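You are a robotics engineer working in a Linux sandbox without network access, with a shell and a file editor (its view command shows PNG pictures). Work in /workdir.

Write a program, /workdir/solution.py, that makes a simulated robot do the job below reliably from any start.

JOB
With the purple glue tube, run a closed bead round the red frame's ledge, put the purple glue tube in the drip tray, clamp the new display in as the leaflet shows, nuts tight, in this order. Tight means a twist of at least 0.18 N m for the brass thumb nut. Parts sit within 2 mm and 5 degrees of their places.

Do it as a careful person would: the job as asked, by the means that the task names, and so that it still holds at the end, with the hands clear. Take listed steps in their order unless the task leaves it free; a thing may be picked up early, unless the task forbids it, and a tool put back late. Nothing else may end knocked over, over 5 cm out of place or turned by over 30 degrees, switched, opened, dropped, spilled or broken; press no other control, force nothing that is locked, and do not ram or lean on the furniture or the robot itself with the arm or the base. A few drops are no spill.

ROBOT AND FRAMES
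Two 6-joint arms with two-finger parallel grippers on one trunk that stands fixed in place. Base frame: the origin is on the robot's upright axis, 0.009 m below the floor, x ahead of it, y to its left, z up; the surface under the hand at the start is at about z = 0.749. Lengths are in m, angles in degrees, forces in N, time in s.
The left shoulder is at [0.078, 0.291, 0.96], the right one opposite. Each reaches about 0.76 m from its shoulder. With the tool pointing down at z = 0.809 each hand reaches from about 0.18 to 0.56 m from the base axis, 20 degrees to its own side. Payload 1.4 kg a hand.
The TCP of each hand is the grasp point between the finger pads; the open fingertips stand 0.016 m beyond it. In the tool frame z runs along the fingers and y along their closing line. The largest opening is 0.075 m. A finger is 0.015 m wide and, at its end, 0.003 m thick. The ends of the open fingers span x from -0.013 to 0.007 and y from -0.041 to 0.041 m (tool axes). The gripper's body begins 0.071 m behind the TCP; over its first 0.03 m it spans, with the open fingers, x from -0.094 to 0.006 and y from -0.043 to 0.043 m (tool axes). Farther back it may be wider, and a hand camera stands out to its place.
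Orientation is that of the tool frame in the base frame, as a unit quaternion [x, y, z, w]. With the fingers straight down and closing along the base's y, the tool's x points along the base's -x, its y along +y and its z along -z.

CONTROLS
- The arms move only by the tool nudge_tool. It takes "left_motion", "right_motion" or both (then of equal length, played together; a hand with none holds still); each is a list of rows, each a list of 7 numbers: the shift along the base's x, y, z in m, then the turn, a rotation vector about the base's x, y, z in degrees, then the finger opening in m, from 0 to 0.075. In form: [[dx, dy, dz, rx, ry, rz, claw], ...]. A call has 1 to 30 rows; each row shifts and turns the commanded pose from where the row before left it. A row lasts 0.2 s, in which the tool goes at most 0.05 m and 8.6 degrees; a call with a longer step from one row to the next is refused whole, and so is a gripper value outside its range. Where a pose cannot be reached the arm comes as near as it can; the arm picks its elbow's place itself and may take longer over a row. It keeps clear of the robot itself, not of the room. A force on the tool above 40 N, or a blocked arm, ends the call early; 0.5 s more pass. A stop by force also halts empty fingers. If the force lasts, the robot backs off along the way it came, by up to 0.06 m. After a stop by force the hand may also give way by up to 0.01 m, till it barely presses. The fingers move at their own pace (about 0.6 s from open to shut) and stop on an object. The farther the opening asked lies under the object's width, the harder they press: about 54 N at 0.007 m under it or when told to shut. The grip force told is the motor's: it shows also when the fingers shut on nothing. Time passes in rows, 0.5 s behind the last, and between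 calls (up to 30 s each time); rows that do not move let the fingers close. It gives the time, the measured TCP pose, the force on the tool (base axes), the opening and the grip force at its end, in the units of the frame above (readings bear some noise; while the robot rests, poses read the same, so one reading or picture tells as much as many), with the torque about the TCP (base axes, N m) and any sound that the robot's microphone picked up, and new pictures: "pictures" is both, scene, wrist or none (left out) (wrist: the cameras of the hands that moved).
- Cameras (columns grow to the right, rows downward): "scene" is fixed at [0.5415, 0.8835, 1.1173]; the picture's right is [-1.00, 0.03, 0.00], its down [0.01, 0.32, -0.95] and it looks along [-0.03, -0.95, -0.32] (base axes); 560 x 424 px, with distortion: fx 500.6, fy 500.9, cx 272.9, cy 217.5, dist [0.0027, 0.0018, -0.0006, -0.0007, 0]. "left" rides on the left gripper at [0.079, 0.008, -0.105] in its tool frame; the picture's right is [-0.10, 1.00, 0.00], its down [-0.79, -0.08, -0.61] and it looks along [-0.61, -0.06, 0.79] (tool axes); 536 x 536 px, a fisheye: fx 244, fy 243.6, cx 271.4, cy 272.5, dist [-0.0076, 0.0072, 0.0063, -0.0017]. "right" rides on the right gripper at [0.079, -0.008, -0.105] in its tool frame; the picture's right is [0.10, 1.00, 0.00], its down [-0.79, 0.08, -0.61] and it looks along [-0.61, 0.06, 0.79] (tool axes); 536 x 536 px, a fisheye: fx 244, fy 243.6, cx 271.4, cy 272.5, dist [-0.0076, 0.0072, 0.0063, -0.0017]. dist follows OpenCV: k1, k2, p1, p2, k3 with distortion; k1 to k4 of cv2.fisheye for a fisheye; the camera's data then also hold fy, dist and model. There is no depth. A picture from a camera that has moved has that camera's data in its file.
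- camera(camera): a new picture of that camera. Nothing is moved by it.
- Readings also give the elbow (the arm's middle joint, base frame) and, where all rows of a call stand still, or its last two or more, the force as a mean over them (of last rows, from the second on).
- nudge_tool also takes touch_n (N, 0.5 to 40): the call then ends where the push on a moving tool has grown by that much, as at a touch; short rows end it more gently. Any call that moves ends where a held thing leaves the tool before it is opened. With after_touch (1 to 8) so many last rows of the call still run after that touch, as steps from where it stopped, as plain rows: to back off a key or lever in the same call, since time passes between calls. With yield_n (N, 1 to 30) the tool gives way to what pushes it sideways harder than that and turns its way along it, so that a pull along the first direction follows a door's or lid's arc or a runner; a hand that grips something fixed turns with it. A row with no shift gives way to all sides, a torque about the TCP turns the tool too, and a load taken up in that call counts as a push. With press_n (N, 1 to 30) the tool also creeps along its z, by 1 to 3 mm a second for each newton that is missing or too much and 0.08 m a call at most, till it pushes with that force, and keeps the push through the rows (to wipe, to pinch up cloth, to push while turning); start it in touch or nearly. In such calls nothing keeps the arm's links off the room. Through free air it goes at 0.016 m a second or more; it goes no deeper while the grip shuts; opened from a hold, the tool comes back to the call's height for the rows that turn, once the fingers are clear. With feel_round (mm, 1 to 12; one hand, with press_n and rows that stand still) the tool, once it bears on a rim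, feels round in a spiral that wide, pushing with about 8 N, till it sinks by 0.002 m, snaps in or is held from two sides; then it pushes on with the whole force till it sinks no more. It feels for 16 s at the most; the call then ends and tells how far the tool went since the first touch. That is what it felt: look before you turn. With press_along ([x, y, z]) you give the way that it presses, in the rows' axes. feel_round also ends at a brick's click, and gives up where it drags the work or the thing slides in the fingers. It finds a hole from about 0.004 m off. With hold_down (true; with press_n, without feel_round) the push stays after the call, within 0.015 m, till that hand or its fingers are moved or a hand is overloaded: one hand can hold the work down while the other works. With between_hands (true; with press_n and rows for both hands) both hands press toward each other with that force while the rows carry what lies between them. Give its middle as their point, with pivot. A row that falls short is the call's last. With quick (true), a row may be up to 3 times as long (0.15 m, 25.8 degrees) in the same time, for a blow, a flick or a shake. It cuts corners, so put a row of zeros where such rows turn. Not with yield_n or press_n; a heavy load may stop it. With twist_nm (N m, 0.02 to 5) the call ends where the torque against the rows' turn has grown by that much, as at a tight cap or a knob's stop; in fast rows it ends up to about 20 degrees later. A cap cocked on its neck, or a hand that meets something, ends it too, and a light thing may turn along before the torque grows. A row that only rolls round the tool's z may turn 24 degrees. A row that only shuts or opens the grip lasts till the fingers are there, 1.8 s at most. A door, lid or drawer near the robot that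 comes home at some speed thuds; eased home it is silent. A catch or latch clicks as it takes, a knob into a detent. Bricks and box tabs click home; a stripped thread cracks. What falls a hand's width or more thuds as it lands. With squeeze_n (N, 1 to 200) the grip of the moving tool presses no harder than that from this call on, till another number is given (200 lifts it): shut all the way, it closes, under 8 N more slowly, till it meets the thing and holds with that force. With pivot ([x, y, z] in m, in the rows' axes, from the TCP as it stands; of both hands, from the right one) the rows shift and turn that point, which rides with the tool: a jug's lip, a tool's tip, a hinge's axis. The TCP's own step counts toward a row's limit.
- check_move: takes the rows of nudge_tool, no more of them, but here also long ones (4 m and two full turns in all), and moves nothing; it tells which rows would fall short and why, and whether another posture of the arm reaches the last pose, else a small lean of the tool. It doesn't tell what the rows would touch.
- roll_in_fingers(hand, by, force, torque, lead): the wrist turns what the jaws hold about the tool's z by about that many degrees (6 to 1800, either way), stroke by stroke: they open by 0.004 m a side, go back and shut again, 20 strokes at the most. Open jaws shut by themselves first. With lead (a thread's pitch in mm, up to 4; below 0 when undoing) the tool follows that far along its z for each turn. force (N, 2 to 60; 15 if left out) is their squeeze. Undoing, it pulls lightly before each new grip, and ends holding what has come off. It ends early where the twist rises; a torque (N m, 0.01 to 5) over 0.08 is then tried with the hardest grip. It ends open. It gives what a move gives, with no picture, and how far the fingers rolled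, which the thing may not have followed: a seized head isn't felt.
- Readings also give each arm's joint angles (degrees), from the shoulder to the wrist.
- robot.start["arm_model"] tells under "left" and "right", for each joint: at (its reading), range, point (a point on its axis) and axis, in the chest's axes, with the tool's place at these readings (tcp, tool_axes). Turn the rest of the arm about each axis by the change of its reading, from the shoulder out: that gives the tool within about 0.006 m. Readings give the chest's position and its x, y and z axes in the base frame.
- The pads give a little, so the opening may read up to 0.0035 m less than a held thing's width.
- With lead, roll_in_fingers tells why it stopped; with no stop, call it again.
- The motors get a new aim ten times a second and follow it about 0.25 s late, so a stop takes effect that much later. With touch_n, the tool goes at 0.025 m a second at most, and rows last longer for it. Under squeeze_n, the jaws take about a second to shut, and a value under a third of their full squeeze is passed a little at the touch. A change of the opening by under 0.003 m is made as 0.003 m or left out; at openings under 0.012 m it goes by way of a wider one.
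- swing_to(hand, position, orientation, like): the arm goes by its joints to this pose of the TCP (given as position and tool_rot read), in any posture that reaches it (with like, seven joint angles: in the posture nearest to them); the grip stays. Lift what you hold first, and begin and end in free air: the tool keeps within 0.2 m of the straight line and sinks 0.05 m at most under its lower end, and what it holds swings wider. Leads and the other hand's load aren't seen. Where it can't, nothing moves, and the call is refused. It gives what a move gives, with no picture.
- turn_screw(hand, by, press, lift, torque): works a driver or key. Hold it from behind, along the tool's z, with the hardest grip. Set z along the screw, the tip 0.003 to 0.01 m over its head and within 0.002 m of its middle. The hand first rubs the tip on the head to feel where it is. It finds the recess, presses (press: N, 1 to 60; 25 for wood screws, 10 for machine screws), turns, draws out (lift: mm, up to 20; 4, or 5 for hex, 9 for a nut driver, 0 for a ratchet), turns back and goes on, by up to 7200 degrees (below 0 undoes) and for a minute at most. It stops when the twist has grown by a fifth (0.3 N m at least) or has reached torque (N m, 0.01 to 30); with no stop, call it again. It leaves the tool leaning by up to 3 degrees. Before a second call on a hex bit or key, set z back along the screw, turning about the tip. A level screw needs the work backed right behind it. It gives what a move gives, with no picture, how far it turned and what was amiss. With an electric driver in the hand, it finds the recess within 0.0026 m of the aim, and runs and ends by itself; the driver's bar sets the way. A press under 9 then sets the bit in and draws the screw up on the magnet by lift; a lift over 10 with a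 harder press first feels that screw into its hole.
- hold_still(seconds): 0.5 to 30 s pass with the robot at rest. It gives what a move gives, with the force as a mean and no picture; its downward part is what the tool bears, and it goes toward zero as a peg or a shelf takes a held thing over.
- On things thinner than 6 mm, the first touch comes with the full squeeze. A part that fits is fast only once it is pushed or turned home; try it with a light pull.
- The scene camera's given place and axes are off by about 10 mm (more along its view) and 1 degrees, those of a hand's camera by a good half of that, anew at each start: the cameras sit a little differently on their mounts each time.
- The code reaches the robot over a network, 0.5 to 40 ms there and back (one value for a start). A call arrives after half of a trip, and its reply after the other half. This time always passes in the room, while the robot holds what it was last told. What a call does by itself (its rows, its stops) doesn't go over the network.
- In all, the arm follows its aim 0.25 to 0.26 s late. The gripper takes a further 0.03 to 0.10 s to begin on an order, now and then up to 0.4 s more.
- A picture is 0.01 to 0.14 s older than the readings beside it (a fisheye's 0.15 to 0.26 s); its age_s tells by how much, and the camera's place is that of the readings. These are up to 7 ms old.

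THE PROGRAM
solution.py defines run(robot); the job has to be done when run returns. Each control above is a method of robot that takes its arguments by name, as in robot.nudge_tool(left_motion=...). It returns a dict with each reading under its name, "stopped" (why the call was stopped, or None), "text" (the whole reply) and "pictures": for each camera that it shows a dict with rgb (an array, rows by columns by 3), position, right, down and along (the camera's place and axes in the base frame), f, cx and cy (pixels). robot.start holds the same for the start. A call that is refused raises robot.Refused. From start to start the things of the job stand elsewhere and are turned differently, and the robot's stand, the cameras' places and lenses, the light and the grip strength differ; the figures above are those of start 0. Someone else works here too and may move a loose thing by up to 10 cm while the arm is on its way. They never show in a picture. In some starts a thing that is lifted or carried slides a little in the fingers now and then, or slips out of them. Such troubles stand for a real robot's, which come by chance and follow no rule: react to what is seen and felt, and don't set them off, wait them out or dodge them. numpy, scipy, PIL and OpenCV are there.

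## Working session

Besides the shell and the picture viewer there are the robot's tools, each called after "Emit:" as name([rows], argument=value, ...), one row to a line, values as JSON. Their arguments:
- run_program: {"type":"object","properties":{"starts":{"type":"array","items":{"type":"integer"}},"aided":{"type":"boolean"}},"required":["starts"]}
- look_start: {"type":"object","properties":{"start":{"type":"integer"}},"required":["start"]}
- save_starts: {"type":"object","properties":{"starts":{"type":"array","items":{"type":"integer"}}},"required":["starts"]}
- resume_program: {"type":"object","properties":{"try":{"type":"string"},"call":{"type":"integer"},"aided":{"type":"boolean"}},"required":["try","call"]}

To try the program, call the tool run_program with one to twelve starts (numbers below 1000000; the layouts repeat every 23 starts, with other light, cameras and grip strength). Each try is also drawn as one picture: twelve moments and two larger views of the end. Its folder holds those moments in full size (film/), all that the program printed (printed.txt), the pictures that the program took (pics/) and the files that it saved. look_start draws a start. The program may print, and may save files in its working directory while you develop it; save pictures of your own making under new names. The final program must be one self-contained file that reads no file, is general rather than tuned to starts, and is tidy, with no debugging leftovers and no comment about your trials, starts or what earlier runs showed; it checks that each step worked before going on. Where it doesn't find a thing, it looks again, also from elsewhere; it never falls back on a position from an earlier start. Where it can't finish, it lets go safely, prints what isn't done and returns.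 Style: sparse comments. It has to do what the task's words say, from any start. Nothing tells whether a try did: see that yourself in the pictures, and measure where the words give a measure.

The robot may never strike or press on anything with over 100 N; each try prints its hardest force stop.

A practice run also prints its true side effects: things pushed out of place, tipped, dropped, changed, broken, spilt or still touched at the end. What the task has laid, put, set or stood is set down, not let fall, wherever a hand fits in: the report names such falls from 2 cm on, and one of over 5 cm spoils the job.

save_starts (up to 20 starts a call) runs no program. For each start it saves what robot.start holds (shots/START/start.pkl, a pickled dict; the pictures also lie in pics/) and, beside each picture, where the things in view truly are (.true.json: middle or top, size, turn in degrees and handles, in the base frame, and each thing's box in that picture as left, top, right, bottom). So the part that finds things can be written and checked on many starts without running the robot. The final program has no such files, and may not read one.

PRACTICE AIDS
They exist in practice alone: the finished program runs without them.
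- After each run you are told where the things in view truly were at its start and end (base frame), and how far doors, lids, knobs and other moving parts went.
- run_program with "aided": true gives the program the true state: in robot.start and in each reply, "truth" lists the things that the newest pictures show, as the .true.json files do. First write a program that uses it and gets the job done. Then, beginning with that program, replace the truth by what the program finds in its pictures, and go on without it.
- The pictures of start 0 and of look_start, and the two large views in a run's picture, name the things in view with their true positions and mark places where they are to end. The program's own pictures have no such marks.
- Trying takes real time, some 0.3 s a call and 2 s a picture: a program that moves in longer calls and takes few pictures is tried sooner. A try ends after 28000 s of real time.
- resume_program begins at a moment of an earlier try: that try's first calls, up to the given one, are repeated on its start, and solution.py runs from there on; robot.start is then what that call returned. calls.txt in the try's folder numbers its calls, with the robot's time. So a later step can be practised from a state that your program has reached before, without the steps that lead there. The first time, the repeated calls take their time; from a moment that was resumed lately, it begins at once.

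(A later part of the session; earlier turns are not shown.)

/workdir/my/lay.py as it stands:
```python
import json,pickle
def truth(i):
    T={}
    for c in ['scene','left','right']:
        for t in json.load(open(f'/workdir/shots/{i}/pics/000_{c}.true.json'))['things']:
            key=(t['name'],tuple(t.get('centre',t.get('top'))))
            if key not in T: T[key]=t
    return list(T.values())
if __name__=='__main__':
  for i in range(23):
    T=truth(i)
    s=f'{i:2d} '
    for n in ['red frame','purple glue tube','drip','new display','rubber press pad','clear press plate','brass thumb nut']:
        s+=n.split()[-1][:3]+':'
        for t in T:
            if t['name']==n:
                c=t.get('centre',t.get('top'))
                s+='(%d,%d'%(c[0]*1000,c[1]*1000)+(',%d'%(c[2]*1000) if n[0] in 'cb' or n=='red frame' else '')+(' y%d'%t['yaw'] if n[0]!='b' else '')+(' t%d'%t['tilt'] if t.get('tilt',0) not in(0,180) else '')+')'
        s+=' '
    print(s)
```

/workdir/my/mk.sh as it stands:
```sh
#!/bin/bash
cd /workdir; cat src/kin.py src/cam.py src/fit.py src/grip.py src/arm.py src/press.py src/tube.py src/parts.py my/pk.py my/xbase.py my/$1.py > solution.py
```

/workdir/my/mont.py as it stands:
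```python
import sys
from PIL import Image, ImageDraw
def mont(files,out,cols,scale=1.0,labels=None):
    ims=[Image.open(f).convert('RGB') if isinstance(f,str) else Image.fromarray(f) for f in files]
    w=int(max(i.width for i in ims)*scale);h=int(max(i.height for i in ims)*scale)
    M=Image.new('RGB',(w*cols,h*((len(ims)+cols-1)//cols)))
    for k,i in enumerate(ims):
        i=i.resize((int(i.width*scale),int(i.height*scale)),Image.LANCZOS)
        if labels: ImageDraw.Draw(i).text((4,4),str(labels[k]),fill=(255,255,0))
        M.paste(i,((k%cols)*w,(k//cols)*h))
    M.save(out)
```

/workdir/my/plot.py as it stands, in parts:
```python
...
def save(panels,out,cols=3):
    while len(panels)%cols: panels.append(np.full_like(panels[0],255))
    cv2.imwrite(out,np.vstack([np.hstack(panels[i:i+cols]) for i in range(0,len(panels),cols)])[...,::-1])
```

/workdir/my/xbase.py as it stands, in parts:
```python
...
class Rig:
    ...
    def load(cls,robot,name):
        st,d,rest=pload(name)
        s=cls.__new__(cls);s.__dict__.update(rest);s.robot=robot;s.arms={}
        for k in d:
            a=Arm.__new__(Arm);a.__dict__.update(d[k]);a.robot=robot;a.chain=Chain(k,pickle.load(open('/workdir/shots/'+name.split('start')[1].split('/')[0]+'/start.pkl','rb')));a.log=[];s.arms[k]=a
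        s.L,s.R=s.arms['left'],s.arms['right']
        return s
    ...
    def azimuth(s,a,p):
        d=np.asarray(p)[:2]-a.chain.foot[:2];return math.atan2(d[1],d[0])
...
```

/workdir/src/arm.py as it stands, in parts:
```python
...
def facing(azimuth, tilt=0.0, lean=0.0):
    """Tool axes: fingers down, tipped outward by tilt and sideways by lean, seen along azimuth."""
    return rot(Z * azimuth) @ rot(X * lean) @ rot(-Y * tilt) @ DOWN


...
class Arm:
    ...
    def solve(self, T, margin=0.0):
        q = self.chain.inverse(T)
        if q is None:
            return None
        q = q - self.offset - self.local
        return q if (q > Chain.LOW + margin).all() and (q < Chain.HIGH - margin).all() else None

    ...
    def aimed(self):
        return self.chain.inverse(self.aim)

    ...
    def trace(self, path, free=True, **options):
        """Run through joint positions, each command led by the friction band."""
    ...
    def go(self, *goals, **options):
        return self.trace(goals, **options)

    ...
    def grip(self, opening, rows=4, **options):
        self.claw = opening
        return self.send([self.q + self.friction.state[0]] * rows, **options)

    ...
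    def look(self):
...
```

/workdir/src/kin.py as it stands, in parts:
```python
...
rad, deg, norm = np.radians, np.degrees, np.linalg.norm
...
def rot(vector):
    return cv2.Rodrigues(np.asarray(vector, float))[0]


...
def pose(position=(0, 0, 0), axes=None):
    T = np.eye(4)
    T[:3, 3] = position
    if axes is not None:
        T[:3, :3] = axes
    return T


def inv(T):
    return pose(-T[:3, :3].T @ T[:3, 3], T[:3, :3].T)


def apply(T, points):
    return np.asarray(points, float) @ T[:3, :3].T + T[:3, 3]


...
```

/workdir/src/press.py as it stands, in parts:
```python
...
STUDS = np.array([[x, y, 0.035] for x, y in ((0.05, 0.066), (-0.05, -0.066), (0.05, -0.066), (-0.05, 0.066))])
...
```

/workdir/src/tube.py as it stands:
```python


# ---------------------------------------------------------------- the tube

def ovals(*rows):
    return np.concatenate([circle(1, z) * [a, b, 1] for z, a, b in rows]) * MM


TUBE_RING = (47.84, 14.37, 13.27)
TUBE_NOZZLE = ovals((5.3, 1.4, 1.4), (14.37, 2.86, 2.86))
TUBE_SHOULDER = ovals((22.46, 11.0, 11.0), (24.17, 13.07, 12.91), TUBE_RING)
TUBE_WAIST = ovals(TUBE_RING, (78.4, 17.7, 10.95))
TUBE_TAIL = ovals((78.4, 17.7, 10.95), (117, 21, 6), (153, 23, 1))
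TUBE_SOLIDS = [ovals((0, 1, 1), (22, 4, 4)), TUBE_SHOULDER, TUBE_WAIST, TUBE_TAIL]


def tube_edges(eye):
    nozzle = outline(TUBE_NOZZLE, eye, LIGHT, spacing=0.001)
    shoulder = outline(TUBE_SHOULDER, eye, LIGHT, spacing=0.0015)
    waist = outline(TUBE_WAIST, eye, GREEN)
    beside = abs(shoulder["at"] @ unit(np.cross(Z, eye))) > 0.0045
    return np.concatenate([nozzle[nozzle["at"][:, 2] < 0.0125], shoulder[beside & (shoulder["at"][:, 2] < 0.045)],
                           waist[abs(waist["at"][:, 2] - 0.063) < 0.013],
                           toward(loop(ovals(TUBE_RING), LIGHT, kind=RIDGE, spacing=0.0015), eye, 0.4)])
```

```bash
cd /workdir; cat my/pk.py my/xbase.py my/e19.py; cat my/e17.py
```

```text
import pickle,types,glob,os
class _P(pickle.Pickler):
    def persistent_id(s,o):
        if isinstance(o,(type,types.FunctionType)) and globals().get(o.__name__) is o and o.__module__==_P.__module__: return o.__name__
        if isinstance(o,(types.FunctionType,types.MethodType)) and o.__module__==_P.__module__: return 'None'
        if type(o).__name__ in('Robot','Recorder'): return 'ROBOT'
class _U(pickle.Unpickler):
    def persistent_load(s,k): return globals().get(k)
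def pdump(o,name):
    with open(name,'wb') as f: _P(f).dump(o)
def pload(name): return _U(open(name,'rb')).load()

import pickle
np.set_printoptions(precision=2,suppress=True,linewidth=170)
class Rig:
    def __init__(s,robot):
        s.robot=robot
        s.arms={k:Arm(robot,k) for k in('left','right')}
        s.L,s.R=s.arms['left'],s.arms['right']
        s.truth=robot.start['truth']
        s.tr={t['name']:t for t in s.truth}
        f=s.tr['red frame']
        s.press=pose(np.array(f['centre'])-[0,0,.004],rot(Z*rad(f['yaw']+180)))
        s.seen={'left':[],'right':[]}
        s.edges=PRESS_EDGES
    def dump(s,name='log.pkl'):
        r=s.robot
        d={k:{n:v for n,v in a.__dict__.items() if n not in('robot','chain')} for k,a in s.arms.items()}
        pdump((r.start,d,{n:v for n,v in s.__dict__.items() if n not in('robot','arms','L','R') and not callable(v)}),name)
    @classmethod
    def load(cls,robot,name):
        st,d,rest=pload(name)
        s=cls.__new__(cls);s.__dict__.update(rest);s.robot=robot;s.arms={}
        for k in d:
            a=Arm.__new__(Arm);a.__dict__.update(d[k]);a.robot=robot;a.chain=Chain(k,pickle.load(open('/workdir/shots/'+name.split('start')[1].split('/')[0]+'/start.pkl','rb')));a.log=[];s.arms[k]=a
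        s.L,s.R=s.arms['left'],s.arms['right']
        return s
    def park(s,a):
        k=1 if a.side=='left' else -1
        a.go(a.solve(pose((0.25,0.38*k,0.98),facing(rad(20*k),rad(5)))),rest=0)
    def sight(s,a,wide=False,solids=None,v=None):
        v=v or a.look();C=a.tool@a.mount
        if solids: hide(v,inv(a.mount),solids)
        if wide: f=max((Fit([(v,C)],s.edges,s.press@pose(d),(20,20,20,5,5,5),(16,8,4,2),s.press) for d in [(0,0,0),(0,.015,0),(0,-.015,0),(.012,0,0),(-.012,0,0)]),key=lambda f:f.count)
        else: f=Fit([(v,C)],s.edges,s.press,(5,5,5,1.5,1.5,1.5),(6,3,2))
        T=s.press@inv(f.pose)@a.tool
        g=gap(a.tool,T)
        print('sight',a.side,f.count,round(f.support,2),g[:3]*1000,deg(g[3:]))
        if f.support<.5: return v
        s.seen[a.side].append((a.q,T))
        def res(x): return np.r_[np.ravel([gap(a.chain.forward(q+x),T)/np.repeat([.001,rad(.25)],3) for q,T in s.seen[a.side]]),x/rad(2)]
        a.offset=least_squares(res,a.offset).x
        a.local=np.zeros(6)
        J=a.jacobian(a.q+a.offset)/np.repeat([.0002,rad(.15)],3)[:,None]
        a.local=np.linalg.solve(J.T@J+np.eye(6)/rad(.5)**2,J.T@(gap(a.tool,T)/np.repeat([.0002,rad(.15)],3)))
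        return v
    def azimuth(s,a,p):
        d=np.asarray(p)[:2]-a.chain.foot[:2];return math.atan2(d[1],d[0])
    def show(s,a,*names):
        for t in a.shot.get('truth',[]):
            if any(n in t['name'] for n in names): print('   TRUE',t['name'],apply(inv(s.press),t.get('centre',t.get('top')))*1000,round(wrap(t['yaw']-deg(rotvec(s.press)[2]),360)),t.get('tilt'),{k:v for k,v in t.items() if k not in('name','centre','yaw','tilt','size','box','foot_top_z')})
    def tubeview(s,both=True,wide=False):
        a,b=s.L,s.R;S=[]
        for c in (a,b)[:1+both]:
            v=c.look();u=v.usable.copy();M=inv(c.tool)@a.tool
            s.sight(c,solids=[apply(M@s.G,x) for x in TUBE_SOLIDS],v=v);v.usable=u
            S.append((v,c.tool@c.mount))
        f=Fit(S,tube_edges,a.tool@s.G,(6,6,6,4,4,2) if wide else (2,2,2,2,2,1) if both else (.4,.4,.2,.3,.3,.3),(14,8,4,2) if wide else (5,3,2))
        G=inv(a.tool)@f.pose;print('tube',round(f.support,2),(inv(s.G)@G)[:3,3]*1000,G[:3,3]*1000);s.G=G
    def where(s): return apply(inv(s.press)@s.L.tool,s.G[:3,3])*1000-[0,0,5.9]
    def calib(s,a):
        P=s.press[:3,3];az=s.azimuth(a,P);k=1 if a.side=='left' else -1
        for d,t,da in [((0.0,0,.17),5,0),((0.0,0.05*k,.12),20,20*k),((-0.03,0.0,.11),40,-10*k)]:
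            for e in range(0,60,5):
                q=a.solve(pose(P+d,facing(az+rad(da),rad(t+e))),rad(3))
                if q is not None: break
            a.go(q);s.sight(a,True)
    def find(s,a,edges,T,spread=(4,4,3,1,1,2),reaches=(12,6,3,2),v=None):
        v=v or a.look();f=max((Fit([(v,a.tool@a.mount)],edges,moved(T,d),spread,reaches) for d in [(0,0,0),(.008,0,0),(-.008,0,0),(0,.008,0),(0,-.008,0)][:5 if reaches[0]>10 else 1]),key=lambda f:f.count);g=gap(T,f.pose)
        print('find',f.count,round(f.support,2),g[:3]*1000,deg(g[3:]));assert f.support>.4;return f.pose
    def held(s,a,edges,solids,spread=(2,2,2,2,2,1),reaches=(6,3,2)):
        v=a.look();u=v.usable.copy();s.sight(a,solids=[apply(s.G,x) for x in solids],v=v);v.usable=u
        s.G=inv(a.tool)@s.find(a,edges,a.tool@s.G,spread,reaches,v);s.rel(a.tool@s.G)
    def rel(s,T):
        M=inv(s.press)@T;print('   rel',M[:3,3]*1000,deg(rotvec(M)))
    def near(s,a,p,az,t=0):
        for e in range(0,70,5):
            q=a.solve(pose(p,facing(az,rad(t+e))),rad(4))
            if q is not None: return q
def run(robot):
    g=Rig.load(robot,f'/workdir/runs/{FROM}') if FROM else Rig(robot)
    try: main(g,g.L,g.R,robot)
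    finally: g.dump()
FROM='024_start21/log.pkl'
def nut(g,b):
    t=min((t for t in b.shot['truth'] if 'nut' in t['name']),key=lambda t:norm(t['centre']-apply(g.press,STUDS[1])))
    print('   NUT',(apply(inv(g.press),t['centre'])-STUDS[1])*1000-[0,0,7],t['yaw'],t['tilt'],[x for x in b.reply['text'].split('\n') if not x.startswith(('clock','left','right','chest'))]);return t
def main(g,a,b,robot):
    a.friction=Friction();b.friction=Friction();b.note(robot.hold_still(seconds=.5));b.rejoin();b.claw=.036
    a.glide(moved(a.tool,Z*.1),.1);g.park(a)
    z=-.006
    def at(ang): return b.solve(g.press@pose(STUDS[1]+Z*(z+.021),facing(rad(ang))))
    def twist(ang): 
        d=(at(ang-1)-at(ang))/rad(1);e=b.aimed()-b.q-b.friction.lead(d*.1);return round(float((Arm.STIFFNESS*e*d).sum()),2),round(b.reply['right_moment'][2],2)
    for s in range(12):
        b.claw=.04;b.trace([at(x) for x in range(-64,121,8)])
        b.grip(0,4,squeeze_n=20);out=[]
        for c in range(4):
            A=range(120-48*c-8,120-48*c-49,-8);b.trace([at(x) for x in A],False,rest=2);out.append(twist(A[-1]))
            x=[x for x in b.reply['text'].split('\n') if not x.startswith(('clock','left','right','chest'))]
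            if x: print(x)
        print(s,out,b.reply['right_finger_force']);b.grip(.04,2);b.look();t=nut(g,b);z=(apply(inv(g.press),t['centre'])-STUDS[1])[2]-.007
        if out[-1][0]>.15 and out[-2][0]>.15 and out[0][0]>.15: break
FROM='024_start21/log.pkl'
E0=np.concatenate([BASE_EDGES,shifted(loop(rounded(27.83, 71.83, 8) * MM, -ORANGE, spacing=0.003),pose((.00037,.0013,.0075),rot(Z*rad(-.17))))])
def edges2(eye): return np.concatenate([E0,stud_edges(eye,.026),shifted(plate_edges(eye-Z*.016),pose((.0007,.0007,.0153)))])
def nut(g,b):
    t=min((t for t in b.shot['truth'] if 'nut' in t['name']),key=lambda t:norm(t['centre']-apply(g.press,STUDS[1])))
    print('   NUT',(apply(inv(g.press),t['centre'])-STUDS[1])*1000-[0,0,7],t['yaw'],t['tilt'],{k:v for k,v in t.items() if k not in('name','centre','yaw','tilt','size','box','foot_top_z')},b.reply['right_moment'],b.reply['right_contact_force']);return t
def main(g,a,b,robot):
    P=g.press[:3,3];g.edges=edges2;goal=g.press@pose(STUDS[1])
    v=g.sight(b);t=nut(g,b)
    g.G=inv(b.tool)@g.find(b,nut_edges,pose(np.array(t['centre'])-Z*.007,g.press[:3,:3]),(3,3,.01,.01,.01,.01),(8,4,2),v);print(g.G[:3,3]*1000)
    def h(): g.held(b,nut_edges,[NUT_SOLID],(.5,.5,.01,.01,.01,.01),(3,2));nut(g,b)
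    W=np.array([4e-4,4e-4,1e-3])
    for k in range(2): print(b.settle(moved(goal@inv(g.G),Z*.002),g.G[:3,3],within=W,turn=rad(1.5)));h()
    for z in(0,-.002,-.004,-.007):
        b.step(moved(goal@inv(g.G),Z*z),False);h()
    a.look()
    for ang in(-20,-40,-60,-90,-120):
        b.glide(goal@pose(Z*-.005,rot(Z*rad(ang)))@inv(g.G));h()
    b.grip(.036);h();a.look()
    b.glide(moved(b.tool,Z*.03));h();a.look()
```

```bash
cd /workdir; tail -5 runs/028_start21/calls.txt | cut -c1-250; cat runs/028_start21/printed.txt | tail -30 | cut -c1-250; cat my/e18.py; ls runs/028_start21
```

```text
497 676.5 s nudge_tool
498 679.3 s nudge_tool
499 680.2 s nudge_tool
500 681.2 s hold_still
501 681.2 s camera
0 [(0.13, 0.07), (0.1, 0.08), (0.23, 0.02), (-0.13, 0.06)] 17.0
   NUT [-0.16 -0.13 -6.  ] 124.0 0 []
1 [(0.07, 0.07), (0.13, 0.02), (0.29, 0.02), (-0.14, 0.11)] 16.1
   NUT [-0.16 -0.13 -7.  ] -64.0 0 []
2 [(0.04, 0.07), (0.15, 0.08), (0.2, 0.07), (-0.09, 0.06)] 16.5
   NUT [-0.16 -0.13 -7.  ] 104.0 0 []
3 [(-0.07, 0.12), (0.22, 0.07), (0.19, 0.07), (-0.08, 0.05)] 16.0
   NUT [-0.16 -0.13 -8.  ] -86.0 0 []
4 [(-0.11, 0.07), (0.2, 0.05), (0.2, 0.06), (0.02, 0.02)] 16.7
   NUT [-0.16 -0.13 -8.  ] 93.0 0 []
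5 [(-0.19, 0.02), (0.14, 0.05), (0.21, 0.05), (0.18, 0.02)] 16.4
   NUT [-0.16 -0.13 -9.  ] -96.0 0 []
6 [(-0.05, 0.08), (0.1, 0.06), (0.37, 0.06), (0.05, 0.03)] 16.3
   NUT [-0.16 -0.13 -9.  ] 71.0 0 []
7 [(-0.01, 0.11), (0.1, 0.07), (0.49, 0.05), (0.1, 0.04)] 16.6
   NUT [ -0.16  -0.13 -10.  ] -116.0 0 []
8 [(-0.04, 0.06), (0.12, 0.05), (0.32, 0.02), (-0.04, 0.06)] 16.5
   NUT [ -0.16  -0.13 -10.  ] 63.0 0 []
9 [(-0.12, 0.08), (0.12, 0.1), (0.11, 0.05), (0.11, 0.04)] 16.4
   NUT [ -0.16  -0.13 -11.  ] -125.0 0 []
10 [(0.0, 0.07), (0.14, 0.09), (0.1, 0.08), (0.14, 0.09)] 16.8
   NUT [ -0.16  -0.13 -11.  ] 44.0 0 []
11 [(0.03, 0.02), (0.17, 0.09), (0.06, 0.05), (-0.08, 0.07)] 15.9
   NUT [ -0.16  -0.13 -12.  ] -145.0 0 []
FROM=None
def main(g,a,b,robot):
    rng=np.random.default_rng(1);out=[]
    for c,o in((a,b),(b,a)):
        g.park(o);k=1 if c is a else -1
        for n in range(10):
            r=rng.uniform(.28,.6);az=rad(rng.uniform(-45,0))*k
            c.go(g.near(c,c.chain.foot*[1,1,0]+[r*np.cos(az),r*np.sin(az),g.press[2,3]+.22 if r>.45 else g.press[2,3]+.1],az+rad(rng.uniform(-50,50)),rng.choice([0,0,50])))
            T=c.tool;res=[]
            for m in range(3):
                T=moved(T,rng.normal(0,.002,3)-Z*.003)
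                if m<2: c.creep(T)
                e=norm(gap(c.tool,T)[:3])*1000
                res.append((round(e,1),c.settle(T,within=np.array([4e-4,4e-4,8e-4]),turn=rad([.7,.7,.3]),tries=14)))
            out.append(res)
    print(' '.join(f'{e}:{n}' for r in out for e,n in r))
calls.txt
film
film.png
log.pkl
pics
printed.txt
solution.py
```

```bash
cd /workdir; cat > my/e20.py <<'E'
FROM='028_start21/log.pkl'
def extra(b): return [x for x in b.reply['text'].split('\n') if not x.startswith(('clock','left','right','chest'))]
def nut(g,b):
    t=min((t for t in b.shot['truth'] if 'nut' in t['name']),key=lambda t:norm(t['centre']-apply(g.press,STUDS[1])))
    print('   NUT',(apply(inv(g.press),t['centre'])-STUDS[1])*1000-[0,0,7],t['yaw'],t['tilt'],{k:v for k,v in t.items() if k not in('name','centre','yaw','tilt','size','box','foot_top_z')});return t
def main(g,a,b,robot):
    z=-.012
    def at(ang): return b.solve(g.press@pose(STUDS[1]+Z*(z+.021),facing(rad(ang))))
    for sq in (12,20,20,30,45,200):
        b.claw=.04;b.trace([at(x) for x in range(-64,121,8)])
        b.grip(0,4,squeeze_n=sq);out=[]
        for c in range(11):
            A=range(120-16*c-8,120-16*c-17,-8);ok=b.trace([at(x) for x in A],False,rest=2)
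            lag=deg(b.aimed()-b.q)[5]
            out.append(f"{b.reply['right_moment'][2]:.2f}/{lag:.1f}")
            if extra(b): print(extra(b))
            if not ok or abs(lag)>8: break
        print(sq,' '.join(out),b.reply['right_finger_force']);b.grip(.04,2);b.look();t=nut(g,b)
E
my/mk.sh e20
```

```text
(no output)
```

Emit:
resume_program(try="028_start21", call=501, aided=true)

```text
start 21: the program ran to its end; ended at 858 s after 102 calls; force stops 0; side effects: none; picture: runs/029_start21/film.png
truly, at the start (base frame, m): purple glue tube middle [0.571, -0.009, 0.827], turned -19.0 degrees; red frame middle [0.411, 0.048, 0.754], turned -179.0 degrees; drip top [0.555, 0.175, 0.742], turned -73.0 degrees; new display middle [0.298, 0.295, 0.752], turned 179.0 degrees; rubber press pad middle [0.403, 0.293, 0.755], turned -91.0 degrees; clear press plate middle [0.541, -0.16, 0.768], turned 13.0 degrees; brass thumb nut middle [0.346, -0.326, 0.745], turned 74.0 degrees; brass thumb nut middle [0.286, -0.042, 0.745], turned 67.0 degrees; brass thumb nut middle [0.272, -0.234, 0.745], turned 43.0 degrees; brass thumb nut middle [0.314, 0.129, 0.745], turned 165.0 degrees; clamp rest middle [0.443, -0.187, 0.745], turned -93.0 degrees; display rest middle [0.348, 0.294, 0.745], turned -91.0 degrees; drip tray middle [0.555, 0.175, 0.747], turned -73.0 degrees; glue stand middle [0.571, -0.009, 0.769], turned -109.0 degrees; teal mister middle [0.448, -0.417, 0.793], turned -89.0 degrees; blue swab tube middle [0.548, -0.4, 0.779], turned -89.0 degrees
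truly, at the end (base frame, m): purple glue tube middle [0.574, 0.022, 0.827], turned -37.0 degrees; red frame middle [0.411, 0.048, 0.755], turned -179.0 degrees; drip top [0.555, 0.175, 0.742], turned -73.0 degrees; new display middle [0.411, 0.048, 0.757], turned -179.0 degrees; rubber press pad middle [0.413, 0.048, 0.762], turned -89.0 degrees; clear press plate middle [0.408, 0.046, 0.788], turned 91.0 degrees; brass thumb nut middle [0.346, -0.326, 0.745], turned 74.0 degrees; brass thumb nut middle [0.362, -0.019, 0.777], turned -24.0 degrees; brass thumb nut middle [0.272, -0.234, 0.745], turned 43.0 degrees; brass thumb nut middle [0.314, 0.129, 0.745], turned 165.0 degrees; clamp rest middle [0.443, -0.187, 0.745], turned -93.0 degrees; glue stand middle [0.574, 0.022, 0.769], turned -127.0 degrees; display rest middle [0.348, 0.294, 0.745], turned -91.0 degrees; drip tray middle [0.555, 0.175, 0.747], turned -73.0 degrees; spares rest middle [0.459, 0.622, 0.745], turned -89.0 degrees; teal mister middle [0.448, -0.417, 0.793], turned -89.0 degrees
12 0.10/0.7 0.07/1.0 0.07/0.9 0.07/0.8 0.05/0.7 0.03/0.7 0.08/0.8 0.09/0.8 0.08/1.1 0.07/1.0 0.05/1.3 13.0
   NUT [ -0.16  -0.13 -12.  ] 51.0 0 {}
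20 0.06/0.8 0.06/0.8 0.06/0.7 0.06/0.8 0.08/0.8 0.10/1.0 0.06/0.8 0.04/1.0 0.10/0.8 0.02/1.2 0.03/0.9 17.2
   NUT [ -0.16  -0.13 -13.  ] -127.0 0 {}
20 0.07/0.9 0.07/0.6 0.08/0.7 0.06/0.8 0.05/0.6 0.05/0.9 0.06/0.9 0.05/0.7 0.10/0.8 0.06/0.9 0.01/0.9 16.5
   NUT [ -0.16  -0.13 -13.  ] 55.0 0 {}
30 0.03/0.8 0.06/0.6 0.09/0.6 0.08/0.7 0.09/0.5 0.06/0.9 0.09/0.8 0.07/1.2 0.04/0.9 0.06/0.7 0.07/1.0 26.8
   NUT [ -0.16  -0.13 -14.  ] -121.0 0 {}
45 0.03/0.9 0.10/0.9 0.10/1.1 0.09/0.8 0.12/1.0 0.10/0.9 0.11/1.1 0.10/1.0 0.13/1.3 0.09/1.2 0.12/1.4 42.4
   NUT [ -0.16  -0.13 -14.  ] 66.0 0 {}
200 0.09/1.0 0.11/1.3 0.11/0.9 0.09/1.1 0.12/0.9 0.16/1.2 0.59/3.6 0.10/1.2 0.50/3.1 0.21/1.5 0.43/3.1 57.2
   NUT [ -0.16  -0.13 -15.  ] -24.0 0 {}
```

```bash
cd /workdir; cat my/com.py; python3 my/lay.py | cut -c1-260 | head -30
```

```text
import pickle,sys
sys.path.insert(0,'/workdir/my')
from plot import *
from mont import mont
for f in ['kin','cam','fit','grip','arm','press','tube','parts']: exec(open(f'/workdir/src/{f}.py').read())
exec(open('/workdir/my/pk.py').read())
np.set_printoptions(precision=2,suppress=True,linewidth=170)
def ortho(v,T,w,h,res,z=0,how=cv2.INTER_CUBIC):
    # T: object->camera ; columns = -y, rows = -x
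    yy,xx=np.meshgrid(-np.arange(-w/2,w/2+res/2,res),-np.arange(-h/2,h/2+res/2,res))
    return np.clip(v.sample(v.rgb,v.project(apply(T,np.stack([xx,yy,xx*0+z],-1))),how),0,255)
def load6(s):
    st,L=pickle.load(open(f'/workdir/runs/006_start{s}/log.pkl','rb'))
    V=[]
    for side in L:
        for l in L[side]:
            if l[0]=='view':
                v=View(l[2]['pictures'][side]);v.side=side;v.o=l[2];v.cmd=l[1];V.append(v)
    tr={t['name']:t for t in st['truth']}
    return st,V,tr
def draw(v,T,edges=None,m=None,s=3,box=None,gain=1.0,flip=True,pts=None):
    if edges is not None and m is None: m=Match(v,T,edges,2)
    if callable(edges): edges=edges(inv(T)[:3,3])
    uv=np.zeros((0,2))
    if edges is not None:
        eye=inv(T)[:3,3];facing=((eye-edges['at'])*edges['out']).sum(1)>0
        uv=v.project(apply(T,edges['at']-np.outer(edges['drop']*facing,Z)))
    uv2=v.project(apply(T,pts)) if pts is not None else np.zeros((0,2))
    if box is None: box=(0,0,v.rgb.shape[1],v.rgb.shape[0])
    elif np.isscalar(box):
        a=np.r_[uv,uv2];c=(a.min(0)+a.max(0))/2;x0,y0=np.clip(c-box/2,0,np.array(v.rgb.shape[1::-1])-box).astype(int);box=(x0,y0,x0+box,y0+box)
    x0,y0,x1,y1=box
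    im=v.rgb*gain
    im=im+(v.usable==0)[...,None]*np.array([0,0,25],np.float32)
    im=cv2.resize(im[y0:y1,x0:x1],None,fx=s,fy=s,interpolation=cv2.INTER_CUBIC).clip(0,255).astype(np.uint8)
    def dot(p,c,r=1): cv2.circle(im,tuple(int(a) for a in ((p-[x0,y0]+.5)*s-.5)*16),int(r*13),c,-1,cv2.LINE_AA,4)
    good=np.zeros(len(uv),bool)
    if m is not None and len(m.found)==len(uv): good[m.found]=abs(m.errors(T))<.9
    for p,g in zip(uv,good): dot(p,(0,255,255) if g else (255,0,255))
    for p in uv2: dot(p,(255,255,0),1.5)
    return im[::-1,::-1].copy() if flip and v.fisheye else im
def nominal(side):
    s=1 if side=='left' else -1
    A=np.array([[-.0977*s,.9952,0],[-.7872,-.0772*s,-.612],[-.609,-.0598*s,.791]]).T
    return pose((.0795,.0078*s,-.105),rot(rotvec(A)))
def toolpose(o,side): return pose(o[side+'_position'],Rotation.from_quat(o[side+'_tool_rot']).as_matrix())
def mounts(st): return {s:find_mount(View(st['pictures'][s]),s,toolpose(st,s),st[s+'_opening'])[0] for s in['left','right']}
def balance(v):
    c=np.median(v.rgb[455:490,255:290].reshape(-1,3),0);c=v.rgb[455:490,255:290].reshape(-1,3).mean(0)
    v.rgb=v.rgb*(c.mean()/c).astype(np.float32);return c
def loadrun(name,f='log.pkl'):
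    st,d,r=pload(f'/workdir/runs/{name}/{f}')
    V={}
    for side in d:
        V[side]=[]
        for l in d[side]['log']:
            if isinstance(l[0],str):
                v=View(l[-1]['pictures'][side]);v.q,v.aim,v.tool,v.opening=l[1:5];v.H=d[side]['mount'];v.C=v.tool@v.H;v.truth=l[-1].get('truth');v.side=side
                hide(v,inv(v.H),gripper_solids(v.opening));V[side].append(v)
    return st,d,r,V
def locate(v,press,edges=None,wide=True):
    f=max((Fit([(v,v.C)],PRESS_EDGES if edges is None else edges,press@pose(d),(20,20,20,5,5,5),(16,8,4,2),press) for d in [(0,0,0),(0,.015,0),(0,-.015,0),(.012,0,0),(-.012,0,0)][:5 if wide else 1]),key=lambda f:f.count)
    v.P=inv(f.pose)@v.C;v.fit=f
    return v.P
def side_ortho(v,T,w,z0,z1,res):
    # T object->camera; plane through the object's z axis facing the camera
    e=inv(T)[:3,3];u=unit(np.cross(Z,e))
    a,z=np.meshgrid(np.arange(-w/2,w/2+res/2,res),np.arange(z1,z0-res/2,-res))
    im=np.clip(v.sample(v.rgb,v.project(apply(T,a[...,None]*u+z[...,None]*Z)),cv2.INTER_CUBIC),0,255)
    return im
def grid(im,x0,y0,res,step=.005,sx=1,sy=-1):
    im=np.ascontiguousarray(im.clip(0,255).astype(np.uint8));h,w=im.shape[:2]
    for k in range(-200,200):
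        x=int(round((k*step-x0)/res*sx));y=int(round((k*step-y0)/res*sy))
        if 0<=x<w: im[::6,x]=(0,255,255);cv2.putText(im,'%g'%round(k*step*1000),(x-6,h-4),0,.35,(255,255,0))
        if 0<=y<h: im[y,::6]=(0,255,255);cv2.putText(im,'%g'%round(k*step*1000),(0,y-2),0,.35,(255,255,0))
    return im
from scipy.spatial import cKDTree
def curve(v,T,edges):
    eye=inv(T)[:3,3]
    if callable(edges): edges=edges(eye)
    facing=((eye-edges['at'])*edges['out']).sum(1)>0
    P=edges['at']-np.outer(edges['drop']*facing,Z);uv=v.project(apply(T,P))
    al=unit(v.project(apply(T,P+1e-4*edges['along']))-uv+1e-12);n=al[:,::-1]*[1,-1]
    n*=np.where((n*(v.project(apply(T,P+1e-4*edges['out']))-uv)).sum(1)<0,-1,1)[:,None]
    return uv,n
def tune(model,N,groups,spread,sig=1.0,rounds=3):
    # groups: list of [sights,pose]; model(P) with attribute access
    K=list(N);g0=np.array([N[k] for k in K],float);g=g0.copy();mk=lambda g:model(type('P',(),dict(zip(K,g))))
    sc=np.r_[np.array(spread[:3])*1e-3,rad(spread[3:])];pri=[G[1] for G in groups]
    for it in range(rounds):
        E=mk(g);Es=[mk(g+.05*d) for d in np.eye(len(g))];H=np.eye(len(g))/sig**2;b=(g-g0)/sig**2;al=[]
        for G,p0 in zip(groups,pri):
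            f=Fit(G[0],E,G[1],spread,(3,2),p0);G[1]=f.pose
            def err(E,T):
                r=[]
                for (v,C),m in zip(G[0],f.matches):
                    if not len(m.pixels): continue
                    uv,n=curve(v,inv(C)@T,E);k=cKDTree(np.c_[uv,n*3]).query(np.c_[m.view.project(apply(inv(C)@f.pose,m.points)),m.normal*3])[1];r.append(((uv[k]-m.pixels)*n[k]).sum(1))
                return np.concatenate(r)
            e=err(E,f.pose);w=np.concatenate([m.weight for m in f.matches])/(1+(e/.6)**2)**2/.5**2;al.append(e)
            Jg=np.stack([(err(x,f.pose)-e)/.05 for x in Es],1).clip(-6,6);Jp=np.stack([(err(E,f.pose@pose(d[:3]*sc[:3]*1e-3,rot(d[3:]*sc[3:]*1e-3)))-e)/1e-3 for d in np.eye(6)],1)
            A=np.linalg.inv(Jp.T@(Jp*w[:,None])+np.eye(6));B=Jg.T@(Jp*w[:,None])
            H+=Jg.T@(Jg*w[:,None])-B@A@B.T;b+=Jg.T@(w*e)
        g=g-np.linalg.solve(H,b);e=np.concatenate(al);print('tune',it,len(e),np.median(abs(e)))
    s=np.sqrt(np.diag(np.linalg.inv(H)));print(', '.join(f'{k}={x:.2f}' for k,x in zip(K,g)),'\n sig',s)
    return mk(g)
def cal6(s):
    import os
    st,V,tr=load6(s);fn=f'/tmp/cal6_{s}.pkl'
    f=tr['red frame'];press=pose(np.array(f['centre'])-[0,0,.004],rot(Z*rad(f['yaw']+180)))
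    if os.path.exists(fn): H,Cs=pickle.load(open(fn,'rb'))
    else: H,Cs=mounts(st),None
    for v in V: v.H=H[v.side];hide(v,inv(v.H),gripper_solids(v.o[v.side+'_opening']))
    if Cs is None:
        for side in H:
            ch=Chain(side,st);off=np.zeros(6);seen=[];W=[v for v in V if v.side==side]
            for v in W:
                v.q=ch.joints(v.o);v.C=ch.forward(v.q+off)@v.H;locate(v,press,wide=len(seen)<4)
                v.ok=v.fit.support>.6 and v.fit.count>150
                if v.ok:
                    seen.append((v.q,v.P@inv(v.H)))
                    off=least_squares(lambda x:np.r_[np.ravel([gap(ch.forward(q+x),press@T)/np.repeat([.001,rad(.25)],3) for q,T in seen]),x/rad(2)],off,loss='soft_l1').x
            for v in W: v.C=ch.forward(v.q+off)@v.H
            print(s,side,len(seen),deg(off))
        Cs=[v.C for v in V];pickle.dump((H,Cs),open(fn,'wb'))
    for v,C in zip(V,Cs): v.C=C
    return st,V,tr,press
 0 fra:(506,77,764 y174) tub:(619,12 y13) dri:(692,205 y-94) dis:(476,345 y170) pad:(580,328 y-100) pla:(507,-112,779 y179 t5) nut:(481,203,759 t28)(707,45,756)(333,-117,756)(500,-320,756) 
 1 fra:(446,-7,755 y175) tub:(590,-12 y0) dri:(631,168 y-95) dis:(383,225 y-172) pad:(487,240 y-82) pla:(521,-238,769 y-47) nut:(304,-279,752)(334,-46,746)(486,-397,746)(265,-220,746) 
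 2 fra:(431,-45,746 y179) tub:(613,-109 y-17) dri:(584,172 y-80) dis:(331,164 y179) pad:(436,163 y-91) pla:(597,-296,756 y112 t7) nut:(286,-341,738)(350,-168,738)(388,-292,744)(524,-76,738) 
 3 fra:(531,88,763 y-177) tub:(665,82 y-24) dri:(713,290 y-96) dis:(428,310 y-168) pad:(531,332 y-78) pla:(692,-130,774 y-16 t5) nut:(407,129,755)(407,-213,755)(426,-4,755)(418,-307,755) 
 4 fra:(394,83,750 y176) tub:(542,17 y-1) dri:(555,297 y-101) dis:(314,338 y163) pad:(414,308 y-107) pla:(535,-144,761 y-100 t7) nut:(300,103,741)(250,117,741)(293,-69,747)(461,-297,741) 
 5 fra:(524,125,754 y-178) tub:(708,135 y-2) dri:(682,348 y-82) dis:(414,364 y-177) pad:(519,369 y-87) pla:(661,-105,767 y-121 t6) nut:(430,107,746)(439,43,746)(365,-161,746)(460,-269,746) 
 6 fra:(386,44,754 y-179) tub:(545,46 y1) dri:(548,248 y-88) dis:(305,302 y-176) pad:(410,309 y-86) pla:(455,-274,763 y-3 t7) nut:(555,-69,745)(294,-2,745)(437,-92,751)(337,-341,745) 
 7 fra:(492,-54,765 y174) tub:(639,-89 y-32) dri:(688,172 y-93) dis:(447,209 y168) pad:(550,188 y-102) pla:(579,-314,779 y-23) nut:(378,-2,756)(371,-95,756)(370,-381,762)(410,-413,757 t6) 
 8 fra:(528,149,751 y-177) tub:(709,163 y-28) dri:(698,374 y-83) dis:(449,401 y175) pad:(553,391 y-95) pla:(685,-50,761 y-176 t5) nut:(384,220,742)(540,-134,748)(453,55,742)(524,-243,742) 
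 9 fra:(432,-32,749 y180) tub:(552,-51 y-33) dri:(603,196 y-96) dis:(364,206 y-178) pad:(469,209 y-88) pla:(519,-345,760 y-122 t5) nut:(282,-22,740)(288,-157,740)(343,-96,740)(544,-138,740) 
10 fra:(473,112,758 y-176) tub:(628,57 y-14) dri:(630,310 y-88) dis:(392,338 y-165) pad:(493,365 y-75) pla:(611,-190,768 y-84 t6) nut:(486,-27,755)(477,-134,755)(391,-67,755)(386,20,749) 
11 fra:(435,145,762 y-177) tub:(564,116 y2) dri:(638,289 y-87) dis:(374,383 y-173) pad:(478,396 y-83) pla:(530,-164,774 y103 t6) nut:(277,-43,753)(521,5,754 t7)(646,-29,753)(312,75,753) 
12 fra:(508,63,748 y173) tub:(706,37 y16) dri:(694,295 y87) dis:(451,308 y170) pad:(555,291 y-100) pla:(647,-187,759 y144 t5) nut:(421,55,740)(341,-39,740)(404,-231,746)(521,-308,740) 
13 fra:(448,56,757 y175) tub:(616,-31 y4) dri:(617,151 y-78) dis:(359,303 y174) pad:(463,292 y-96) pla:(574,-184,772 y-12) nut:(341,-321,749)(316,84,749)(297,-178,749)(451,-92,755) 
14 fra:(427,-110,760 y173) tub:(525,-152 y-45) dri:(596,18 y-97) dis:(371,141 y162) pad:(471,109 y-108) pla:(531,-372,771 y100 t6) nut:(418,-514,752)(334,-207,752)(293,-21,752)(357,-34,752) 
15 fra:(481,-43,753 y174) tub:(664,-58 y-34) dri:(660,130 y-94) dis:(410,207 y166) pad:(512,181 y-104) pla:(686,-264,763 y-14 t5) nut:(424,-351,750)(564,-48,744)(400,12,744)(306,-297,744) 
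16 fra:(392,15,754 y175) tub:(556,-89 y-22) dri:(592,101 y-109) dis:(347,254 y-176) pad:(452,261 y-86) pla:(397,-209,769 y-99) nut:(308,-59,749 t28)(338,-347,746)(586,-194,746)(278,-181,752) 
17 fra:(487,-5,755 y-177) tub:(671,-72 y-5) dri:(643,126 y82) dis:(386,244 y176) pad:(491,236 y-94) pla:(465,-221,769 y-91 t10) nut:(407,17,749 t23)(397,-372,747)(399,75,747)(387,-92,747) 
18 fra:(480,-39,765 y174) tub:(626,-120 y-45) dri:(668,141 y-93) dis:(423,176 y177) pad:(528,170 y-93) pla:(586,-299,777 y155 t6) nut:(404,-26,759 t28)(393,-405,756)(443,-184,762)(351,-52,756) 
19 fra:(433,156,754 y-173) tub:(575,121 y40) dri:(606,334 y-79) dis:(316,361 y-165) pad:(418,389 y-75) pla:(586,-134,766 y152 t6) nut:(360,76,746)(353,-215,746)(456,-210,746)(674,51,746) 
20 fra:(426,59,746 y177) tub:(586,61 y-1) dri:(603,240 y-99) dis:(325,276 y173) pad:(429,264 y-96) pla:(581,-237,758 y87 t8) nut:(287,-10,738)(537,-33,738)(265,-118,738)(357,-242,744) 
21 fra:(411,48,754 y-179) tub:(571,-9 y-19) dri:(555,175 y-73) dis:(298,295 y179) pad:(403,293 y-91) pla:(541,-160,768 y13 t7) nut:(346,-326,745)(286,-42,745)(272,-234,745)(314,129,745) 
22 fra:(389,98,757 y180) tub:(508,91 y12) dri:(559,288 y-90) dis:(333,304 y-172) pad:(437,319 y-82) pla:(494,-188,771 y-111 t7) nut:(310,22,748)(250,-140,748)(245,-246,748)(297,97,748) 
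```

```bash
cd /workdir; python3 -c "
from PIL import Image
ims=[Image.open(f'shots/{s}/pics/000_scene.png').convert('RGB') for s in (0,3)]+[Image.open(f'shots/{s}/pics/000_{c}.png').convert('RGB').rotate(180) for s,c in ((11,'right'),(19,'left'))]
W=Image.new('RGB',(1120,960))
W.paste(ims[0],(0,0));W.paste(ims[1],(560,0));W.paste(ims[2],(0,424));W.paste(ims[3],(560,424));W.save('my/m0.png')"
```

```text
(no output)
```

View /workdir/my/m0.png

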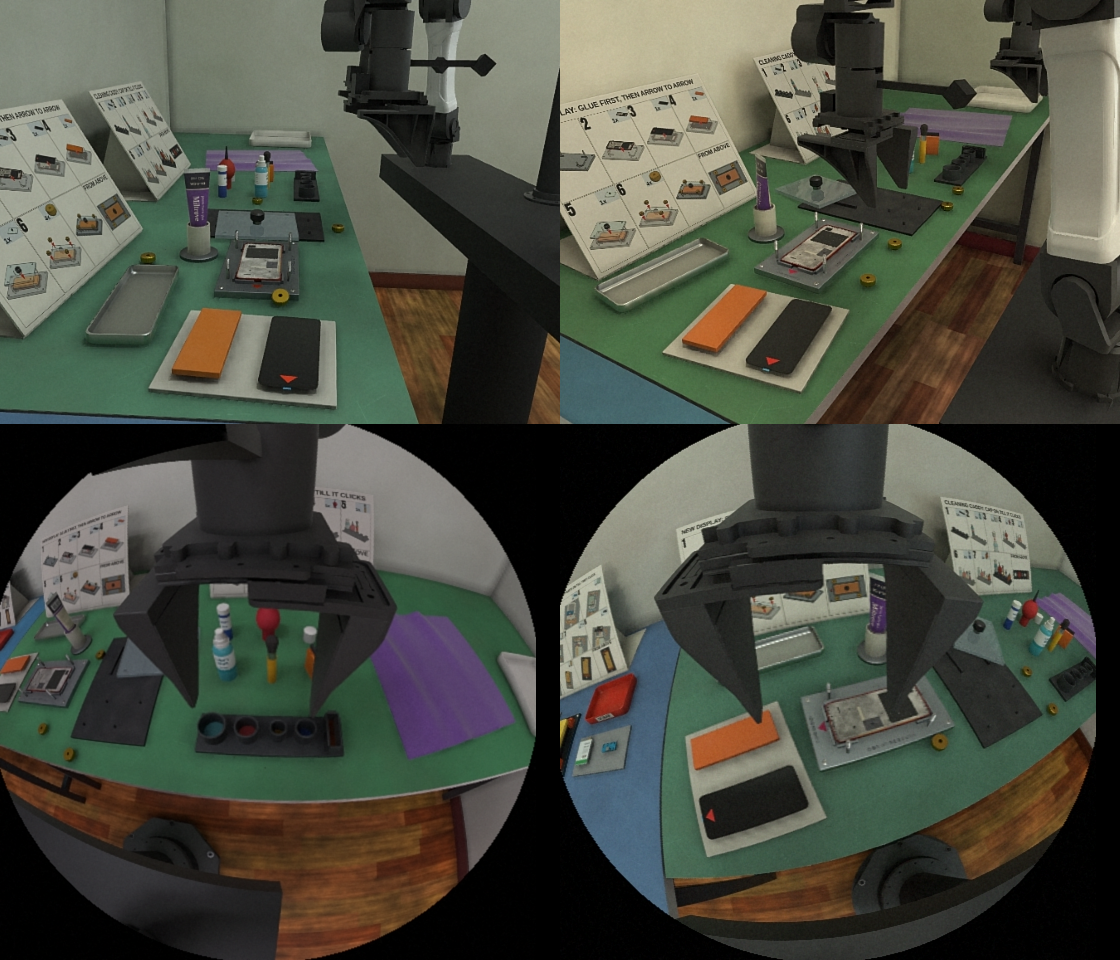

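```bash
cd /workdir; python3 -c "
import pickle,numpy as np
np.set_printoptions(precision=3,suppress=True,linewidth=170)
A=[]
for s in range(32):
    st=pickle.load(open(f'shots/{s}/start.pkl','rb'));A.append(np.r_[st['left_position'],st['right_position'],st['left_tool_rot'],st['right_tool_rot']])
A=np.array(A);print(A.min(0));print(A.max(0));print(np.linalg.norm(A[:,:3]-A[:,3:6],axis=1).min())
"; df -h /workdir | tail -1; du -sh runs
cat > my/e21.py <<'E'
FROM=None
def main(g,a,b,robot):
    P=g.press[:3,3];g.data=[]
    for c in (a,b):
        k=1 if c is a else -1
        c.go(c.solve(pose(c.chain.foot*[1,1,0]+[.23*np.cos(rad(35)),.23*k*np.sin(rad(35)),1.0],facing(rad(35*k),rad(10)))),rest=0)
    def shot(c,tag):
        c.look();p=c.shot['pictures'][c.side];c.log=[]
        g.data.append((c.side,tag,c.q,c.opening,{**p,'rgb':np.asarray(p['rgb'],np.uint8)},c.shot.get('truth')))
    for c in (a,b):
        k=1 if c is a else -1
        for az,r,t,z in [(20,.25,10,1.0),(15,.47,25,1.0),(-12,.52,30,1.0),(-40,.5,25,1.0),(-55,.3,5,1.0),(-15,.24,5,.98)]:
            az=rad(az*k);c.go(c.solve(pose(c.chain.foot*[1,1,0]+[r*np.cos(az),r*np.sin(az),z],facing(az,rad(t)))));shot(c,'survey')
        az=g.azimuth(c,P);R=rot(Z*az)
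        for d,da,t,l in [((-.03,0,.22),70,15,20),((-.03,0,.22),-70,15,-20),((-.05,0,.16),0,15,0),((-.06,0,.14),30,50,0),((-.06,0,.14),-30,50,0),((0.05,0,.30),0,35,0)]:
            for e in range(0,40,5):
                q=c.solve(pose(P+R@d,rot(R@-Y*rad(e))@facing(az+rad(da),rad(t),rad(-l))),rad(4))
                if q is not None and q[2]>rad(-55): break
            if q is not None: c.go(q);shot(c,'close')
        c.go(c.solve(pose(c.chain.foot*[1,1,0]+[.23*np.cos(rad(35)),.23*k*np.sin(rad(35)),1.0],facing(rad(35*k),rad(10)))),rest=0)
E
my/mk.sh e21
```

```text
[ 0.255  0.04   0.963  0.253 -0.472  0.963  0.001  1.    -0.007 -0.007 -0.007  1.    -0.009 -0.011]
[ 0.355  0.34   1.027  0.34  -0.035  1.03   0.009  1.     0.005  0.006  0.005  1.     0.007  0.011]
0.20782353091024122
/dev/vda        252G  2.8G   79G   4% /
839M	runs
```

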